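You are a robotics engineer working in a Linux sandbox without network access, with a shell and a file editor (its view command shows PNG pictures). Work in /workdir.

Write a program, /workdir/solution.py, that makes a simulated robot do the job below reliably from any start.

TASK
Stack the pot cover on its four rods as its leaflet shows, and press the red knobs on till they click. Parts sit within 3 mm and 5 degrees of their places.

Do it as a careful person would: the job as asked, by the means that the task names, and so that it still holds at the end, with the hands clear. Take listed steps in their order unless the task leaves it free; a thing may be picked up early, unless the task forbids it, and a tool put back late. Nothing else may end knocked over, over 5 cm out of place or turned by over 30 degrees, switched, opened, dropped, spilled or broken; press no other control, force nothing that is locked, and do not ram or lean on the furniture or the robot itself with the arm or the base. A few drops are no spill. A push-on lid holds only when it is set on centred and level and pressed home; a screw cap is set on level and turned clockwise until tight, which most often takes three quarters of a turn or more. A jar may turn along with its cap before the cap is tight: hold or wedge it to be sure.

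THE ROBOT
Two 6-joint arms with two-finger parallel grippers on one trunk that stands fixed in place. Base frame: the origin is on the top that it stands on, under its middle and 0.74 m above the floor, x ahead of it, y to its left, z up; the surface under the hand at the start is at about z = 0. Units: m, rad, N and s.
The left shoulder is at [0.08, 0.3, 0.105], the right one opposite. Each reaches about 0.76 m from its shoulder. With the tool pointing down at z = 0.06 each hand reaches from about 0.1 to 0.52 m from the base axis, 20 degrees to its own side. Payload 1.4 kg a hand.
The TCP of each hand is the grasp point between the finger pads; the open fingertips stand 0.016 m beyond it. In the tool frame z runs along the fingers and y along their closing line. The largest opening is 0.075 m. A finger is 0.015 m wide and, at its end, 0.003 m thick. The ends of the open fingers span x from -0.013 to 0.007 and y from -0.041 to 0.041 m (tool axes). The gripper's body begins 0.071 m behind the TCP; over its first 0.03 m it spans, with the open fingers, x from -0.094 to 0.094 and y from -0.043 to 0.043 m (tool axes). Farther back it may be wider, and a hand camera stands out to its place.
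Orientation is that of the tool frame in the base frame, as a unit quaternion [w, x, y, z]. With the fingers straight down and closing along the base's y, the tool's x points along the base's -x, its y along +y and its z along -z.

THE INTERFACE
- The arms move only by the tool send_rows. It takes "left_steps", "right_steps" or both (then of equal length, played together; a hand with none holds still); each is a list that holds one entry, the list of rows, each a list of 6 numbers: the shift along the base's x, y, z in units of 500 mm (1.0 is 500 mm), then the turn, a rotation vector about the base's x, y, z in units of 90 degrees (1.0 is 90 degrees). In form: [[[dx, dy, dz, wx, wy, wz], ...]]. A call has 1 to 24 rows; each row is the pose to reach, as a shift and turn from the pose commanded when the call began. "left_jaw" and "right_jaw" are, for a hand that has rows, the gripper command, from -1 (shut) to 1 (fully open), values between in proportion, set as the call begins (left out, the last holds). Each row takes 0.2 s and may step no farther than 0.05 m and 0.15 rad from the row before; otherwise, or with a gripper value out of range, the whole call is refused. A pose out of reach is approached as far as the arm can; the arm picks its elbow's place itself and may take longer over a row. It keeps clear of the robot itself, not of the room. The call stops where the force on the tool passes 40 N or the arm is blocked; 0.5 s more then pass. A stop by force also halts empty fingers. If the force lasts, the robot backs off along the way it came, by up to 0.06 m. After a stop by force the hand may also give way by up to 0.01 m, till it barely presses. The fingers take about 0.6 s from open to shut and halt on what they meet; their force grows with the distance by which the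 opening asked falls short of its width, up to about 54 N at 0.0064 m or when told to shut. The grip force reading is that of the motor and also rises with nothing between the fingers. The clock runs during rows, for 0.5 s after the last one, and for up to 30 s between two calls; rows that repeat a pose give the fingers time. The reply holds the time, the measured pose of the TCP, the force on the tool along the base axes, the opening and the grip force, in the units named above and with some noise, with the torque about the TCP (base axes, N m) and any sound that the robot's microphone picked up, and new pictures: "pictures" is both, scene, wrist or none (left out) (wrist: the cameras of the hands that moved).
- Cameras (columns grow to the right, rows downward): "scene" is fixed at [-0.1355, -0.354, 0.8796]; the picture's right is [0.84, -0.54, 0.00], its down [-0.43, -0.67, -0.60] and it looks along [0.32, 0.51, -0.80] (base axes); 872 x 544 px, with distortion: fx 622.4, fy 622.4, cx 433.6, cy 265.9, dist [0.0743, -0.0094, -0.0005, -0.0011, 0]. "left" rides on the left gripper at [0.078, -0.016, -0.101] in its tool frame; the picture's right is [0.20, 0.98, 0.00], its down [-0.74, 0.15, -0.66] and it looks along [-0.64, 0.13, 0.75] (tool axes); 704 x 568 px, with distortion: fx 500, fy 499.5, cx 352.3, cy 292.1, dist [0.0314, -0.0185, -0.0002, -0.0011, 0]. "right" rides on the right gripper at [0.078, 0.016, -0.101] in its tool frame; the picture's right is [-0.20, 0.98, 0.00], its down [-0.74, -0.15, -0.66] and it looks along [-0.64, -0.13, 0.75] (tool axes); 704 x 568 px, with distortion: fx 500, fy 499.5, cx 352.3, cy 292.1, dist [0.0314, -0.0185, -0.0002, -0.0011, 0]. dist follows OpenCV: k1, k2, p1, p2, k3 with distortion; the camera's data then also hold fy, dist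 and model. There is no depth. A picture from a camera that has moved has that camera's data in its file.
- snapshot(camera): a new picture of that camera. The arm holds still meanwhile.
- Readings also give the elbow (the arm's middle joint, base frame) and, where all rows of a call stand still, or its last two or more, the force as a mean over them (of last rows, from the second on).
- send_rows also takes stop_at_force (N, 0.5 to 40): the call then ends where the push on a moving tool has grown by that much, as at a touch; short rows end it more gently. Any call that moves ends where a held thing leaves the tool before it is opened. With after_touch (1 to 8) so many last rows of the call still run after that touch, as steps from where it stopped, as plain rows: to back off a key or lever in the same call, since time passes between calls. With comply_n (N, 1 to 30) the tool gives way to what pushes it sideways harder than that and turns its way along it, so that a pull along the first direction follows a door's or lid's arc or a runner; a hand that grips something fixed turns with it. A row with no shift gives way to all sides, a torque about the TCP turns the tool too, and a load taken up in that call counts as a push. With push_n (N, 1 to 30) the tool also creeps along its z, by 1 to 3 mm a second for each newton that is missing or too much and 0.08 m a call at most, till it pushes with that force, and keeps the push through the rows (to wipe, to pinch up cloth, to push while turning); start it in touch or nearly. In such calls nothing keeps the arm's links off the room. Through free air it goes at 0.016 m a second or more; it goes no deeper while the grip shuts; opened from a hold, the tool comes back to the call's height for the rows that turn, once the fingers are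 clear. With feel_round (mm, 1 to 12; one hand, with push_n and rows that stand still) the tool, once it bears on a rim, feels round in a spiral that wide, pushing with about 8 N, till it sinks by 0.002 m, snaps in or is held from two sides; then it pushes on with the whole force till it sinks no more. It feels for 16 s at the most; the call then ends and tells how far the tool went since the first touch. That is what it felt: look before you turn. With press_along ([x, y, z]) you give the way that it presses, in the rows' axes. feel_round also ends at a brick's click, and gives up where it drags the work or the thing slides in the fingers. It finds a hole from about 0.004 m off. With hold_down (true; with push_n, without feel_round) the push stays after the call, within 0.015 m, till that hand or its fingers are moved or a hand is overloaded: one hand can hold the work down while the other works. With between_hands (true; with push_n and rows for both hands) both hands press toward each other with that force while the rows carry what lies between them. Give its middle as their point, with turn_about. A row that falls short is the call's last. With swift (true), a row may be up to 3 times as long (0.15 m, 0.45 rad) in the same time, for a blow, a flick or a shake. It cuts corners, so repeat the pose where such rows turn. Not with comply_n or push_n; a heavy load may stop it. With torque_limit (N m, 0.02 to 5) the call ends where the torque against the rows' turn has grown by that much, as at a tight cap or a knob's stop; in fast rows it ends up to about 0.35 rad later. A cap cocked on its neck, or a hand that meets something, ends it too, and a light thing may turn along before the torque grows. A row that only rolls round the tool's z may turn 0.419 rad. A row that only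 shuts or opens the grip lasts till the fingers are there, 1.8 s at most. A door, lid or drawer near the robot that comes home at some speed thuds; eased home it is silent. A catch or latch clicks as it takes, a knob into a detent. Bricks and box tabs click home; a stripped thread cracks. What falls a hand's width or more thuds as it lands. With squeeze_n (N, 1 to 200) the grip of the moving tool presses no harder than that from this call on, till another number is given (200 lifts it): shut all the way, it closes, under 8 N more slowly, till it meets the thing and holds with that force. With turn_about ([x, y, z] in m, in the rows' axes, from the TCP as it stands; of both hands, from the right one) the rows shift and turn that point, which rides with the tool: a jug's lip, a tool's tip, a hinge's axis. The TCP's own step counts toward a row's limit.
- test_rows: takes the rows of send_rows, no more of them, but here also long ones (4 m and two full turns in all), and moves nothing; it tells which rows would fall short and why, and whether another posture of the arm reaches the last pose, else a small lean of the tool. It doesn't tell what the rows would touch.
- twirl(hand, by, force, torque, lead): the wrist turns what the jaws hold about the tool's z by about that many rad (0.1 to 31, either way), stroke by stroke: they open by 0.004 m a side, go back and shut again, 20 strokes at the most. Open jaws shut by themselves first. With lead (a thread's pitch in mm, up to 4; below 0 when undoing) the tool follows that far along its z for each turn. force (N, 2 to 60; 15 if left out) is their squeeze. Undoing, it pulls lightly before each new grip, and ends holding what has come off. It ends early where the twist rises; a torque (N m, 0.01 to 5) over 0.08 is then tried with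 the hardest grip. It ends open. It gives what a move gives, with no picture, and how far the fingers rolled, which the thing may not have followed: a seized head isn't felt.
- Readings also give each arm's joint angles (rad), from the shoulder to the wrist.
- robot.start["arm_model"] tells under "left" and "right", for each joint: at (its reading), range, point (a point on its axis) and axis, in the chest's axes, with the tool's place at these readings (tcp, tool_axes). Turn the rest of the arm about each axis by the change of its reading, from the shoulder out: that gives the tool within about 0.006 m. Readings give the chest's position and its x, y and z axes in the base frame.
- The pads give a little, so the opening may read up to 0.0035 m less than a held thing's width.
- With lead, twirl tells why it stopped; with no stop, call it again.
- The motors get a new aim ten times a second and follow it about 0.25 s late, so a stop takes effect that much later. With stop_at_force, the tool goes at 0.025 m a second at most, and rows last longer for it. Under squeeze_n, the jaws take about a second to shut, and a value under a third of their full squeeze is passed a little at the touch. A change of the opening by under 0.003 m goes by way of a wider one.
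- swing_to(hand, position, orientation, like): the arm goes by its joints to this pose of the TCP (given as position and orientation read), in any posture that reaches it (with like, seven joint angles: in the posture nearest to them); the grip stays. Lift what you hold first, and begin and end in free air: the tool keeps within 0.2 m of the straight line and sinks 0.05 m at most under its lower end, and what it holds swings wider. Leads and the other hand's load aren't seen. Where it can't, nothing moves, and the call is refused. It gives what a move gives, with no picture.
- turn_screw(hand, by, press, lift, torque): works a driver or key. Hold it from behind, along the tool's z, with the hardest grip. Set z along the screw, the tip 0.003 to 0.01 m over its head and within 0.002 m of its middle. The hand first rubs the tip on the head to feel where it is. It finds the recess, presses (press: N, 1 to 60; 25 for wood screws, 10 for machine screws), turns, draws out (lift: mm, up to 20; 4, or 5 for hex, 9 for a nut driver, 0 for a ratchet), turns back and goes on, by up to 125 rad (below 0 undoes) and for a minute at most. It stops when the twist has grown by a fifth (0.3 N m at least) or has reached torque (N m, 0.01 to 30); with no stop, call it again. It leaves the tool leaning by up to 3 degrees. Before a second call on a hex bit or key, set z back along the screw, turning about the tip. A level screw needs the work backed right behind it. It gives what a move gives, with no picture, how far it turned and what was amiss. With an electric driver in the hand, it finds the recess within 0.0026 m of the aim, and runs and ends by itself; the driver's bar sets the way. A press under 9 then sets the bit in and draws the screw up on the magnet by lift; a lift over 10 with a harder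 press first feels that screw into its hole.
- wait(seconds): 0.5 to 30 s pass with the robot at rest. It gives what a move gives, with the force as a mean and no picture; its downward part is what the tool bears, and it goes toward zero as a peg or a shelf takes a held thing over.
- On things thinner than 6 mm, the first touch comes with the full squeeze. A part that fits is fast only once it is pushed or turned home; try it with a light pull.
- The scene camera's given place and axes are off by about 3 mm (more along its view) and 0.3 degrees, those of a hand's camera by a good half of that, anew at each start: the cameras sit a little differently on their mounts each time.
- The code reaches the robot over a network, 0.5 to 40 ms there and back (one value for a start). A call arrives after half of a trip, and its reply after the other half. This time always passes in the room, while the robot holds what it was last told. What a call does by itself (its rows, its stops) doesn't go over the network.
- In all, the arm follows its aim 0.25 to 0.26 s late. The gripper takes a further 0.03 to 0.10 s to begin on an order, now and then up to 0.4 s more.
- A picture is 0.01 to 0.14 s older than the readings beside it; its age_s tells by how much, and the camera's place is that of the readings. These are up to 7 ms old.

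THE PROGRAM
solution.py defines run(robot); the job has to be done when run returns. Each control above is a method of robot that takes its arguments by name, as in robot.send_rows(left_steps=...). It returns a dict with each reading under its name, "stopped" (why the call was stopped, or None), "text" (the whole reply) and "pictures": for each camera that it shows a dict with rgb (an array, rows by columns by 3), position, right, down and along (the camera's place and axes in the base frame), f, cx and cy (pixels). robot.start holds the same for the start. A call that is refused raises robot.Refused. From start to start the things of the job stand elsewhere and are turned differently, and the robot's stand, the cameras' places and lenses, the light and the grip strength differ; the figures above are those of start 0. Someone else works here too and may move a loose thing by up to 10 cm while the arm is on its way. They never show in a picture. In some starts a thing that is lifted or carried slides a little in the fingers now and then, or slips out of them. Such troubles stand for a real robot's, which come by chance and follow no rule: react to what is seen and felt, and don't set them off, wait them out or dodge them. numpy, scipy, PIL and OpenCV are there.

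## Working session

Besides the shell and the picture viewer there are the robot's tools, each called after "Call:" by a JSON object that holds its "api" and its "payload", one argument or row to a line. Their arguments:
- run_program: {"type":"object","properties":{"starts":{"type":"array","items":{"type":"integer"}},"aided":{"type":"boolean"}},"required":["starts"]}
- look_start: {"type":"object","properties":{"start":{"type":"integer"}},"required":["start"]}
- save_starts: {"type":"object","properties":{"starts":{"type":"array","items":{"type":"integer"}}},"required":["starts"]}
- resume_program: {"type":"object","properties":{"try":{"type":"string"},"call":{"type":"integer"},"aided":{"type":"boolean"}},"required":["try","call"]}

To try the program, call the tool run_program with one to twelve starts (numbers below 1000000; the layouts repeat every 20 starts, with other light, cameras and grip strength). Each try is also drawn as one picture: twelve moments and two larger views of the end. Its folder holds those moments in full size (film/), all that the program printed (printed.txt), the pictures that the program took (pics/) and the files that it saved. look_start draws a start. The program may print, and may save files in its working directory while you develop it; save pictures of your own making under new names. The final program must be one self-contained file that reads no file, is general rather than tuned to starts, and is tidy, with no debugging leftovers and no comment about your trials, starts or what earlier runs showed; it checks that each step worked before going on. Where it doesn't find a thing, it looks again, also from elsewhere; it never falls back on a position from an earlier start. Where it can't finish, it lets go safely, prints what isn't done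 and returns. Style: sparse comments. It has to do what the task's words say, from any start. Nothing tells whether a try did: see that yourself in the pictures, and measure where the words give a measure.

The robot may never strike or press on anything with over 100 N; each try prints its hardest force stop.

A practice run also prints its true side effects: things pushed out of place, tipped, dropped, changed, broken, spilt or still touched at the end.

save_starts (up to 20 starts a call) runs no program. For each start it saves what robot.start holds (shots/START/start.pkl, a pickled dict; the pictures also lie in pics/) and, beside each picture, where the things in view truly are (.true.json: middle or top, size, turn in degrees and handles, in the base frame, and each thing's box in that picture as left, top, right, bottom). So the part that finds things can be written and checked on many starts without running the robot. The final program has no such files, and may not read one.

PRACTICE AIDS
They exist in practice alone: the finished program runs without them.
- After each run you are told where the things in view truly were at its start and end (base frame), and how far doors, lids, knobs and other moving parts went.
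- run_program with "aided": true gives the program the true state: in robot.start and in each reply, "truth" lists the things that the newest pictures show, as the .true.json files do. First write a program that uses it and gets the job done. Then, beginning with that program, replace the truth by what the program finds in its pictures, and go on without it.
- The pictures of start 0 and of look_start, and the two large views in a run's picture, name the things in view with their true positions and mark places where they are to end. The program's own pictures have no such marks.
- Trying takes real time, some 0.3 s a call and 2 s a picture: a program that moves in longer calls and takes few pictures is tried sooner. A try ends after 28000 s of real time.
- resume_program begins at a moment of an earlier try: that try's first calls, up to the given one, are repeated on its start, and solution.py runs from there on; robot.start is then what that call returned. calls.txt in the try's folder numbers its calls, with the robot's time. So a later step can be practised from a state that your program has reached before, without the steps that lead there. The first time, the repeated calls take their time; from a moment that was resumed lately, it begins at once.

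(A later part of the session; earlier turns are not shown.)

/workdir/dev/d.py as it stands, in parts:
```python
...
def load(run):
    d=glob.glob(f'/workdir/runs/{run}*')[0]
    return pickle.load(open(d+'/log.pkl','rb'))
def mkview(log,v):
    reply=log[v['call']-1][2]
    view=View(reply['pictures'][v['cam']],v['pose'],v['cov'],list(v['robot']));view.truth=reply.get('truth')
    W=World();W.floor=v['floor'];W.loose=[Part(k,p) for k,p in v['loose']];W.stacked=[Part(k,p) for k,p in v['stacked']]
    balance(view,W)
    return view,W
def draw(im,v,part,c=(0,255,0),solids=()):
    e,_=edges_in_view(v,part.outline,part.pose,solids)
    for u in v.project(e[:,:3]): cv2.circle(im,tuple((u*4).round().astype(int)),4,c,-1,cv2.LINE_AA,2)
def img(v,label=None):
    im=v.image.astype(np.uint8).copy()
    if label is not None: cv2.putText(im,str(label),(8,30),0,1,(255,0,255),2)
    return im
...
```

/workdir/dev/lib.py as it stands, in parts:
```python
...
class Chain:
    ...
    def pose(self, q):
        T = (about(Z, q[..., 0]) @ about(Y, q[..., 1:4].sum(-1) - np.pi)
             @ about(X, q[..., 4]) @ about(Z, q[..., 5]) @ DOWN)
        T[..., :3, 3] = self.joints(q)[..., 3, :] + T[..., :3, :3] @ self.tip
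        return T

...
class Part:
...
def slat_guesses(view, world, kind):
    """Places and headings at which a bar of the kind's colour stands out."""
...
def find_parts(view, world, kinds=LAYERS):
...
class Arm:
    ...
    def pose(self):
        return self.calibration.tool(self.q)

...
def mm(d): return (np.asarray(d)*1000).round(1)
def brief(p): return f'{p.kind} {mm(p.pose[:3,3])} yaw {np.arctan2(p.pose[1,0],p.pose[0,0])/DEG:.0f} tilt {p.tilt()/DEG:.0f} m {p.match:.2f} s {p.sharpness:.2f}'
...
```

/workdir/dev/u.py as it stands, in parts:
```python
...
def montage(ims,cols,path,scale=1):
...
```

View /workdir/runs/009_start25/film.png

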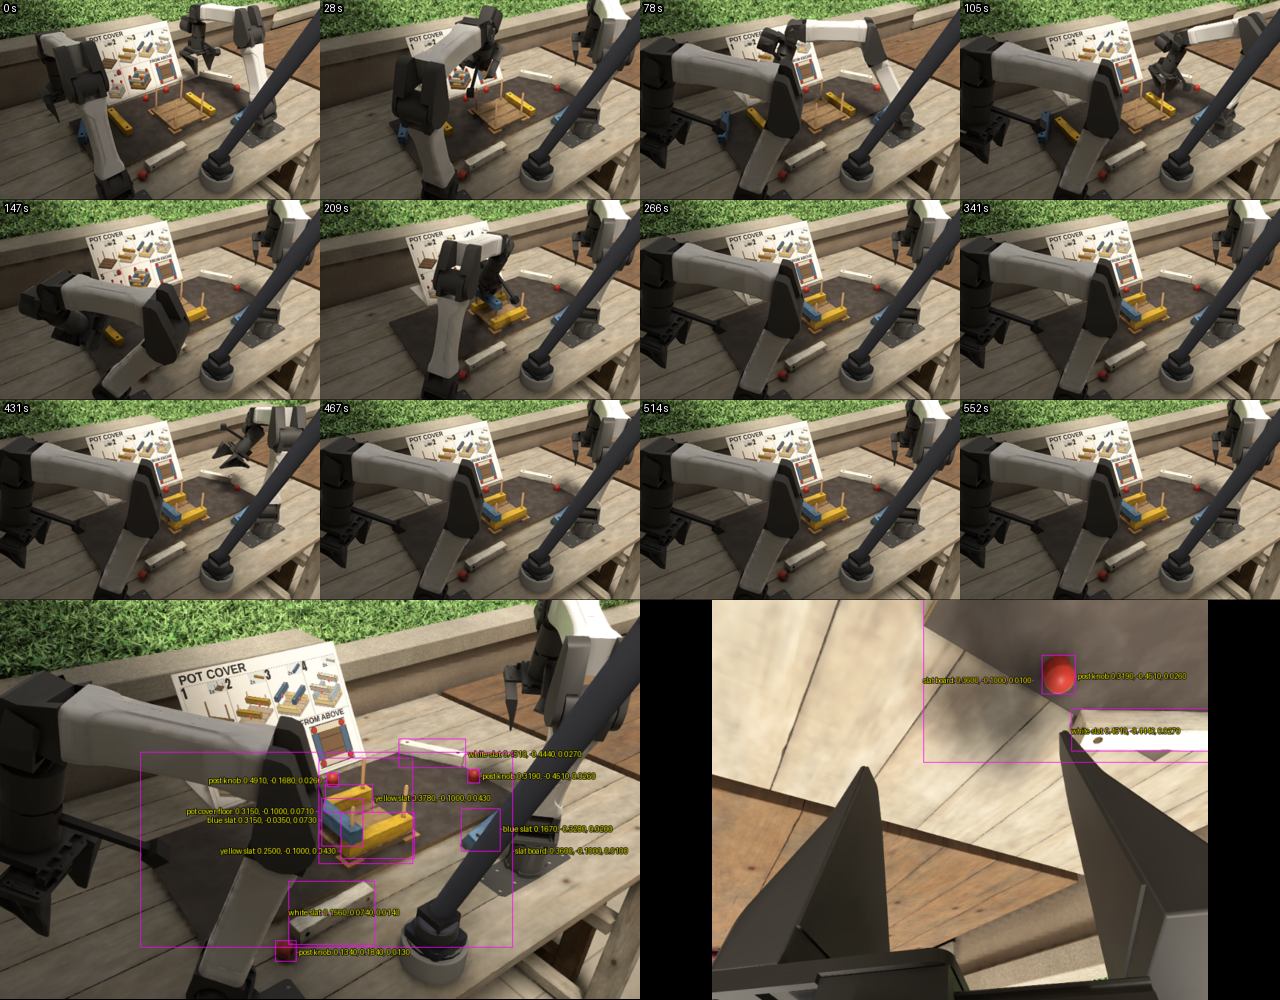

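```bash
cd /workdir && grep -v "    found [ywr]\|settle\|at grasp" runs/009_start25/trace.txt | cut -c1-170 | head -150
```

```text
[4 t=4] floor [ 0.3176 -0.0964  0.    ] [249, 105]
[6 t=11]   look 0 left True 0.77 [ -7.8   5.3   0.2 -12.5 -58.6 -12.6]
[9 t=20]   look 1 left True 0.76 [-4.2 -0.5 -9.3 -8.7  4.8  4.6]
[11 t=23]   look 2 left True 0.73 [-0.   1.8 -2.   1.2  0.9 -2.8]
[14 t=32]   look 3 left True 0.75 [-1.7 -0.7 -0.6  0.4 -1.6 -0.9]
[17 t=40]   look 4 right True 0.82 [  5.2   4.5  -0.2 -10.5  16.3   9.3]
[20 t=49]   look 5 right True 0.77 [  0.5   0.7  -0.7 -27.    3.8   1.5]
[23 t=58]   look 6 right True 0.8 [-1.6  0.  -2.7 -3.6 -0.2  0.2]
[25 t=62]   look 7 right True 0.81 [-0.  -1.3  0.3 -2.1 -0.6 -2.6]
[25 t=62] search [0.39 0.21 0.03]
[28 t=69]   look 8 left True 0.49 [ 0.2 -1.1  1.2 -1.4 -2.3  0.3]
[28 t=69]     found blue [448.  245.5  27.3] yaw 152 tilt 0 m 0.84 s 1.33 new
[28 t=69] search [ 0.18 -0.48  0.03]
[28 t=69] search [0.18 0.27 0.03]
[31 t=78]   look 9 right False 0 [0. 0. 0. 0. 0. 0.]
[31 t=78] search [0.48 0.27 0.03]
[34 t=86]   look 10 left False 0 [0. 0. 0. 0. 0. 0.]
[34 t=86]     found blue [448.3 245.4  28.1] yaw 152 tilt 4 m 0.88 s 1.29 [ 0.3 -0.   0.8]
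[34 t=86] plan ('left', 'yellow [398.2 125.9  27.1] yaw 0 tilt 0 m 0.86 s 0.57', 'seat', 'lean', 24, array([-0.3,  0. , 13.2]), 0.9, array([253.6, -96. ,  42.8]))
[36 t=92]   look 11 left False 0 [0. 0. 0. 0. 0. 0.]
[36 t=92]     found blue [449.9 248.6  26.9] yaw 152 tilt 0 m 0.62 s 0.55 [ 1.6  3.1 -1.2]
[36 t=92] plan ('left', 'yellow [399.8 129.1  27. ] yaw -0 tilt 0 m 0.87 s 1.67', 'seat', 'lean', 24, array([-0.3,  0. , 13.2]), 0.2, array([253.6, -96. ,  42.8]))
[38 t=96]   look 12 left False 0 [0. 0. 0. 0. 0. 0.]
[38 t=96]   pre-grasp 0.1504 0.5 [  0.9  -0.2   1.7  -0.9 -12.1   0.7]
[38 t=96] TROUBLE the yellow slat is no longer where it was seen
[38 t=96] plan ('right', 'yellow [ 314.2 -209.9   26.9] yaw 0 tilt 0 m 0.82 s 1.03', 'seat', 'lean', 24, array([-0.3,  0. , 13.2]), 1.1, array([253.6, -96. ,  42.8]))
[41 t=102]   look 13 right True 0.85 [-0.1  0.  -0.   1.6  1.1 -0. ]
[41 t=102] plan ('right', 'yellow [ 314.2 -209.2   27.2] yaw -0 tilt 0 m 0.88 s 1.94', 'seat', 'lean', 19, array([-1.1,  0. , 13.5]), 0.7, array([253.6, -96. ,  42.8]))
[43 t=106]   look 14 right True 0.64 [-0.   0.3  0.   0.7  0.6  0.9]
[43 t=106]   pre-grasp 0.9796 0.4636 [-0.4 -0.4  0.4  1.1  0.2 -0.9]
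[45 t=108]   ease [ 0.6  1.1 -0.4  0.4 -2.5 -3.4] [-1.  -0.7  1.9]
[46 t=109]   gripped 0.0273 [-0.1  0.4  0.2  1.3 -2.2  3.4] [ 0.19 -0.67  2.09]
[49 t=116]   in hand 0.7321 0.5181 [-0.9  0.1 -2.3 -1.   0.7 -2.2]
[49 t=116]   look 15 right True 0.74 [ 0.5 -0.5  0.3 -2.5 -0.5 -1. ]
[51 t=118]   in hand 0.7626 0.5181 [ 0.1  0.  -0.  -0.6  0.2 -0.8]
[51 t=118]   look 16 right True 0.8 [ 0.1 -0.2  0.  -1.1  0.7 -0. ]
[52 t=120]   ease [ 0.7 -0.5 -0.4 -3.9  3.1  0.2] [ 0.5  0.  -0.5]
[53 t=124]   ease [-0.3  0.1 -0.7 -1.2  3.   0.7] [ 1.2 -0.9 -0.2]
[56 t=128]   look 17 right True 0.78 [-0.   0.1  0.2 -0.9  0.1  0.1]
[56 t=128]   on rods 0.9328 0.3487 1.0 [-0.4 -0.3  0.5 -0.5 -5.7  0.5]
[56 t=128] plan ('right', 'yellow [399.8 129.1  27. ] yaw -0 tilt 0 m 0.87 s 1.67', 'seat', 'lean', 31, array([ 0.6,  0. , 12.7]), 1.6, array([381.6, -96.8,  42.8]))
[58 t=133]   look 18 right False 0 [0. 0. 0. 0. 0. 0.]
[58 t=133]   forget yellow [399.8 129.1  27. ] yaw -0 tilt 0 m 0.87 s 0.50
[58 t=133] TROUBLE the yellow slat is not where it was seen
[60 t=139] search [0.39 0.09 0.03]
[62 t=144]   look 20 left True 0.74 [ 0.6 -0.3 -1.   0.  -0.9 -1.2]
[62 t=144] search [0.3  0.21 0.03]
[64 t=148]   look 21 left True 0.51 [-0.2 -0.2 -0.1 -1.1  0.3 -0.5]
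[64 t=148]     found blue [448.1 247.3  27.1] yaw 152 tilt 0 m 0.76 s 0.48 [-0.2  1.8 -1. ]
[64 t=148] search [0.48 0.21 0.03]
[66 t=152]   look 22 left True 0.66 [-0.  -0.2 -0.1  1.  -0.9  0.5]
[66 t=152]     found blue [448.6 245.9  26.8] yaw 152 tilt 0 m 0.81 s 1.22 [ 0.3  0.5 -1.3]
[66 t=152] plan ('left', 'yellow [369.1 187.6  27.1] yaw 4 tilt 0 m 0.86 s 0.87', 'seat', 'lean', 31, array([ 0.6,  0. , 12.7]), 2.7, array([381.6, -96.8,  42.8]))
[68 t=158]   look 23 left False 0 [0. 0. 0. 0. 0. 0.]
[68 t=158]     found blue [449.4 245.6  27.1] yaw 152 tilt 0 m 0.63 s 0.53 [ 0.8 -0.3  0.3]
[68 t=158] plan ('left', 'yellow [369.  186.8  27.2] yaw 4 tilt 0 m 0.80 s 1.74', 'seat', 'lean', 31, array([ 0.6,  0. , 12.7]), 2.1, array([381.6, -96.8,  42.8]))
[70 t=162]   look 24 left False 0 [0. 0. 0. 0. 0. 0.]
[70 t=162]   pre-grasp 0.8539 0.4575 [ 0.3  0.1  1.   1.8 -3.1  0.4]
[72 t=164]   ease [ 0.1 -1.5 -0.  -2.2 -0.2 -0.8] [ 0.4 -0.7  1. ]
[73 t=166]   gripped 0.0273 [-0.1 -1.4  0.5 -2.3 -0.2 -0.8] [-0.75  0.42  0.52]
[76 t=171]   in hand 0.6265 0.6946 [-1.4 -0.6  0.6 -1.3 -0.8 -0.9]
[76 t=171]   look 25 left True 0.82 [ 1.  -0.1 -0.6  1.8 -0.4  1.6]
[78 t=177]   in hand 0.6608 0.6946 [ 0.1  0.1 -0.1 -1.5  0.3 -1.2]
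[78 t=177]   look 26 left True 0.85 [-0.3 -0.2  0.1  0.6  0.8 -0.7]
[80 t=179]   ease [-0.2 -1.2 -0.7  2.3  6.4  1.8] [-0.2 -0.5  0.7]
[81 t=183]   ease [-0.4 -0.  -0.8  0.3 -4.3  1.4] [-0.4  0.8  3. ]
[84 t=188]   look 27 left True 0.49 [ 0.5 -0.  -0.2  0.1 -1.1  2.2]
[84 t=188]   on rods 0.808 0.2418 1.0 [-0.9 -0.2  0.6 -8.1  0.  -4.2]
[84 t=188] plan ('left', 'blue [448.6 245.9  26.8] yaw 152 tilt 0 m 0.81 s 1.22', 'seat', 'lean', 31, array([-4.,  0.,  5.]), 0.0, array([318. , -32.4,  72.8]))
[86 t=192]   look 28 left False 0 [0. 0. 0. 0. 0. 0.]
[86 t=192]     found blue [448.5 246.6  27. ] yaw 152 tilt 0 m 0.82 s 1.74 [-0.1  0.7  0.2]
[86 t=192] plan ('left', 'blue [448.5 246.6  27. ] yaw 152 tilt 0 m 0.82 s 1.74', 'seat', 'lean', 31, array([-4.,  0.,  5.]), 0.0, array([318. , -32.4,  72.8]))
[88 t=195]   look 29 left False 0 [0. 0. 0. 0. 0. 0.]
[88 t=195]   pre-grasp 0.7622 0.4583 [-0.4 -0.7  1.4 -0.  -0.2 -3.1]
[90 t=198]   ease [-0.2 -0.3  0.6  1.  -2.6  0.1] [ 0.1 -0.3  1. ]
[91 t=199]   gripped 0.0273 [-0.5  0.1  0.6 -2.4  5.3 -2.5] [1.95 0.5  2.83]
[94 t=204]   in hand 0.7383 0.741 [ 0.1 -0.  -0.8  0.8 -0.6  2.2]
[94 t=204]   look 30 left True 0.8 [-0.2 -0.3 -0.1  0.4  1.9 -0.8]
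[96 t=207]   in hand 0.7417 0.7349 [-0.  -0.1 -0.   0.2 -0.2  0.8]
[96 t=207]   look 31 left False 0 [0. 0. 0. 0. 0. 0.]
[97 t=209]   ease [-0.3 -0.1  0.3 -3.3 -1.3  1. ] [ 1.4 -3.3  0.6]
[98 t=212]   ease [ 0.4  0.2 -1.1  3.6  4.   1. ] [0.3 0.1 0.6]
[101 t=216]   look 32 left True 0.65 [-0.2 -0.1 -0.   0.2  0.8 -0.7]
[101 t=216]   on rods 0.703 0.3245 1.0 [ 0.1  0.  -0.  10.1 -6.5  5.6]
[103 t=219] search [ 0.15 -0.39  0.03]
[105 t=226]   look 34 left False 0 [0. 0. 0. 0. 0. 0.]
[105 t=226] search [ 0.48 -0.06  0.03]
[107 t=230]   look 35 left True 0.59 [ 0.1 -0.2 -0.2  0.6  1.  -0.2]
[107 t=230] search [0.18 0.18 0.03]
[110 t=239]   look 36 right True 0.51 [ 0.2 -0.  -0.2 -2.2 -0.7 -0.3]
[110 t=239] search [ 0.27 -0.54  0.03]
[113 t=247]   look 37 right False 0 [0. 0. 0. 0. 0. 0.]
[113 t=247] TROUBLE no blue slat was found
[115 t=252] search [ 0.12 -0.06  0.03]
[117 t=256]   look 39 right True 0.74 [ 0.  -0.2 -0.4 -1.1  2.6 -0. ]
[117 t=256] search [0.51 0.33 0.03]
[119 t=262]    stopped: stopped in row 11 (left hand): the arm was blocked; the commanded pose is now the measured one
[119 t=262] TROUBLE the left arm was stopped: stopped in row 11 (left hand): the arm was blocked; the commanded pose is now the measured one
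[122 t=266] search [ 0.48 -0.24  0.03]
[124 t=270]   look 41 right True 0.69 [ 0.1 -0.   0.  -0.1 -1.1 -0.9]
[124 t=270] search [0.51 0.09 0.03]
[126 t=274]   look 42 right False 0.34 [0. 0. 0. 0. 0. 0.]
[126 t=274] search [ 0.12 -0.33  0.03]
[129 t=284]   look 43 left True 0.6 [ 0.3  0.1  0.   0.6 -1.2  0. ]
[129 t=284]     found blue [ 167.2 -326.    14.9] yaw 101 tilt 0 m 0.48 s 1.18 new
[129 t=284] plan ('right', 'blue [ 167.2 -326.    14.9] yaw 101 tilt 0 m 0.48 s 1.18', 'seat', 'lean', 14, array([12.7,  0. , 10.1]), 4.2, array([ 317.2, -160.4,   72.8])
[132 t=292]   look 44 right False 0 [0. 0. 0. 0. 0. 0.]
[132 t=292]   forget blue [ 167.2 -326.    14.9] yaw 101 tilt 0 m 0.48 s 0.50
[132 t=292] TROUBLE the blue slat is not where it was seen
[134 t=295] search [ 0.12 -0.36  0.03]
[136 t=301]   look 46 left False 0.39 [0. 0. 0. 0. 0. 0.]
[136 t=301] search [ 0.18 -0.42  0.03]
[136 t=301] search [ 0.12 -0.3   0.03]
[138 t=304]   look 47 left True 0.57 [-0.2  0.1 -0.2  1.3  0.6  0. ]
[138 t=304] search [ 0.3  -0.21  0.03]
[140 t=308]   look 48 left True 0.76 [0.3 0.2 0.1 1.1 1.  1.1]
[140 t=308] TROUBLE no blue slat was found
[142 t=312] search [ 0.12 -0.48  0.03]
[142 t=312] search [0.39 0.27 0.03]
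[144 t=317]   look 50 left False 0 [0. 0. 0. 0. 0. 0.]
[144 t=317] search [0.15 0.36 0.03]
[147 t=326]   look 51 right False 0 [0. 0. 0. 0. 0. 0.]
[147 t=326] search [ 0.06 -0.3   0.03]
[150 t=336]   look 52 left True 0.63 [ 0.1  0.1 -0.   0.4 -0.3  0.2]
[150 t=336] TROUBLE no blue slat was found
[152 t=341] search [ 0.39 -0.03  0.03]
[155 t=349]   look 54 left True 0.7 [ 0.7  0.4 -0.1 -1.1 -0.3  2.7]
[155 t=349] search [ 0.09 -0.42  0.03]
[155 t=349] search [ 0.33 -0.45  0.03]
[159 t=361]   look 55 right False 0 [0. 0. 0. 0. 0. 0.]
[159 t=361]   forget white [ 516.  -277.8   32.2] yaw 95 tilt 30 m 0.79 s 0.36
[159 t=361] search [ 0.51 -0.27  0.03]
[161 t=364]   look 56 right True 0.83 [ 0.1  0.  -0.1  2.1  1.3 -0.3]
[161 t=364] TROUBLE no blue slat was found
[163 t=369] search [ 0.51 -0.39  0.03]
[165 t=373]   look 58 right False 0 [0. 0. 0. 0. 0. 0.]
[165 t=373] search [ 0.42 -0.24  0.03]
[167 t=376]   look 59 right True 0.8 [ 0.1  0.1 -0.  -0.2 -1.1 -0.8]
[167 t=376] search [ 0.48 -0.06  0.03]
[169 t=379]   look 60 right True 0.8 [ 0.   0.2 -0.1  1.1  2.   0.7]
[169 t=379] search [ 0.57 -0.3   0.03]
[171 t=382]   look 61 right False 0 [0. 0. 0. 0. 0. 0.]
[171 t=382] TROUBLE no blue slat was found
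[173 t=387] search [ 0.57 -0.18  0.03]
[175 t=392]   look 63 right True 0.66 [-0.1 -0.2  0.1 -0.1 -0.4 -0.4]
[175 t=392] search [ 0.21 -0.54  0.03]
[177 t=396]   look 64 right False 0 [0. 0. 0. 0. 0. 0.]
[177 t=396] search [0.54 0.33 0.03]
[179 t=405]    stopped: stopped in row 11 (left hand): the arm was blocked; the commanded pose is now the measured one
[179 t=405] TROUBLE the left arm was stopped: stopped in row 11 (left hand): the arm was blocked; the commanded pose is now the measured one
```

```bash
cd /workdir/dev && cat > tmiss.py <<'E'
"""tmiss.py run views kind: shows every slat candidate that was fitted."""
from d import *
st,log,views=load(sys.argv[1]);ims=[];kind=sys.argv[3]
for i in eval(sys.argv[2]):
    v,W=mkview(log,views[i]);im=img(v,i);P=[];old=lib.grounded
    def g(view,world,part):
        raw=part.pose.copy();P.append((part,raw));return old(view,world,part)
    lib.grounded=g;found=find_parts(v,W,[kind]);lib.grounded=old
    if kind!='red': print(i,'guesses',[mm(g[:3,3]) for g in slat_guesses(v,W,kind)])
    for p,raw in P:
        if p.kind==kind: print('  ',p in found,brief(p),np.round(p.info,2),mm(raw[:3,3]));draw(im,v,Part(kind,raw),(0,255,0) if p in found else (255,0,0))
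    ims.append(im)
montage(ims,3,'/tmp/m.png',.8)
E
python3 tmiss.py 009_start25 "[34,43,44,46,47,52]" blue; python3 - <<'E'
from d import *
st,log,views=load('009_start25')
print([t for t in st['truth'] if 'blue' in t['name']])
for k in (117,118,119,177,178):
    n,kw,r,_=log[k];print(k+1,list(kw),r['left_position'],r['left_orientation'],r['left_joint angles'],r['left_force'],r['stopped'])
print(np.array(log[118][1]['left_steps'][0]))
print(st['arm_model']['left']['range'])
E
```

```text
34 guesses [array([ 168., -328.,   24.]), array([ 168., -244.,   24.]), array([ 172., -408.,   24.]), array([ 200., -404.,   24.])]
   False blue [ 176.1 -325.9   13.7] yaw 101 tilt 90 m 0.40 s 0.95 [  0.4    0.88 -19.49   0.     1.     1.  ] [ 176.1 -325.9   14.7]
43 guesses [array([ 168., -328.,   24.]), array([ 204., -408.,   24.]), array([ 136., -240.,   24.]), array([ 228., -348.,   24.])]
   True blue [ 167.2 -326.    14.9] yaw 101 tilt 0 m 0.48 s 1.18 [ 0.48  1.   20.    0.    0.98  1.  ] [ 167.3 -326.3   14.6]
44 guesses [array([ 172., -328.,   24.]), array([ 232., -436.,   24.]), array([ 132., -376.,   24.]), array([ 216., -284.,   24.])]
   False blue [ 168.4 -326.4   17.3] yaw 102 tilt 79 m 0.44 s 0.91 [  0.44   0.68 -20.   -17.87   1.     1.  ] [ 168.8 -325.7   19.3]
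46 guesses [array([ 168., -328.,   24.]), array([ 168., -240.,   24.]), array([ 200., -404.,   24.]), array([ 224., -348.,   24.])]
   False blue [ 163.6 -327.5   15. ] yaw 102 tilt 0 m 0.34 s 1.21 [ 0.34  1.   19.08  0.    0.97  1.  ] [ 163.8 -327.9   14.7]
47 guesses [array([ 168., -328.,   24.]), array([ 200., -408.,   24.])]
   False blue [ 166.9 -334.1   13.9] yaw 101 tilt 90 m 0.49 s 1.37 [  0.49   0.98 -14.04   0.     1.     1.  ] [ 166.9 -334.1   14.4]
52 guesses [array([ 168., -328.,   24.]), array([ 156., -244.,   24.]), array([ 188., -420.,   24.])]
   False blue [ 175.5 -324.5   21.5] yaw 101 tilt 80 m 0.44 s 0.77 [  0.44   0.79 -20.     0.     1.     1.  ] [ 175.3 -323.8   20.6]
   False blue [ 157.  -246.9   14.2] yaw 90 tilt 90 m 0.48 s 0.99 [  0.48   0.89 -20.     0.     0.5    1.  ] [ 156.9 -246.8   15. ]
[{'name': 'blue slat', 'centre': [0.444, 0.244, 0.027], 'size': [0.16, 0.028, 0.03], 'yaw': -28.0, 'tilt': 0, 'foot_top_z': [0.012, 0.042]}, {'name': 'blue slat', 'centre': [0.167, -0.328, 0.02], 'size': [0.16, 0.028, 0.03], 'yaw': 102.0, 'tilt': 28, 'foot_top_z': [0.0, 0.04]}]
118 ['right_steps'] [0.1906, 0.4361, 0.2113] [0.135, -0.388, 0.91, 0.055] [-0.81, -0.347, 0.0, 1.747, 1.449, 1.566, -0.003] [-0.4, 1.5, 0.0] None
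119 ['left_steps', 'left_jaw'] [0.403, 0.3938, 0.1842] [-0.035, -0.631, 0.701, -0.331] [-0.639, 0.353, 0.0, 1.401, 1.398, 0.894, 0.822] [2.8, 3.0, 1.0] stopped in row 11 (left hand): the arm was blocked; the commanded pose is now the measured one
120 ['left_steps'] [0.4043, 0.3933, 0.215] [-0.032, -0.629, 0.703, -0.33] [-0.635, 0.367, 0.0, 1.258, 1.518, 0.894, 0.824] [-2.4, -3.2, -2.2] None
178 ['right_steps'] [0.1912, 0.4331, 0.2113] [0.135, -0.384, 0.911, 0.058] [-0.792, -0.354, 0.0, 1.752, 1.449, 1.574, 0.005] [0.8, -0.5, -0.2] None
179 ['left_steps', 'left_jaw'] [0.4538, 0.3895, 0.1807] [-0.077, -0.651, 0.663, -0.361] [-0.578, 0.532, 0.0, 1.208, 1.414, 0.815, 0.97] [2.5, 2.5, 0.4] stopped in row 11 (left hand): the arm was blocked; the commanded pose is now the measured one
[[ 0.051  -0.0065 -0.0056 -0.0611 -0.0284  0.032 ]
 [ 0.1012 -0.0143 -0.0108 -0.1237 -0.051   0.0656]
 [ 0.1502 -0.023  -0.0157 -0.1873 -0.068   0.1006]
 [ 0.198  -0.0323 -0.0206 -0.2514 -0.0795  0.137 ]
 [ 0.2445 -0.0418 -0.0256 -0.3156 -0.0855  0.1745]
 [ 0.2895 -0.0514 -0.0309 -0.3795 -0.0863  0.213 ]
 [ 0.333  -0.0608 -0.0367 -0.4428 -0.082   0.2525]
 [ 0.375  -0.0699 -0.0432 -0.5051 -0.0727  0.2928]
 [ 0.4155 -0.0785 -0.0506 -0.5661 -0.0587  0.3338]
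 [ 0.4543 -0.0866 -0.0591 -0.6257 -0.0401  0.3754]
 [ 0.4916 -0.0942 -0.0689 -0.6835 -0.0171  0.4174]]
[[-2.58309, 3.01942], [-1.53589, 2.05949], [0.0, 0.0], [0.03491, 3.05433], [-1.53589, 1.53589], [0.03491, 3.10669], [-2.05949, 2.05949]]
```

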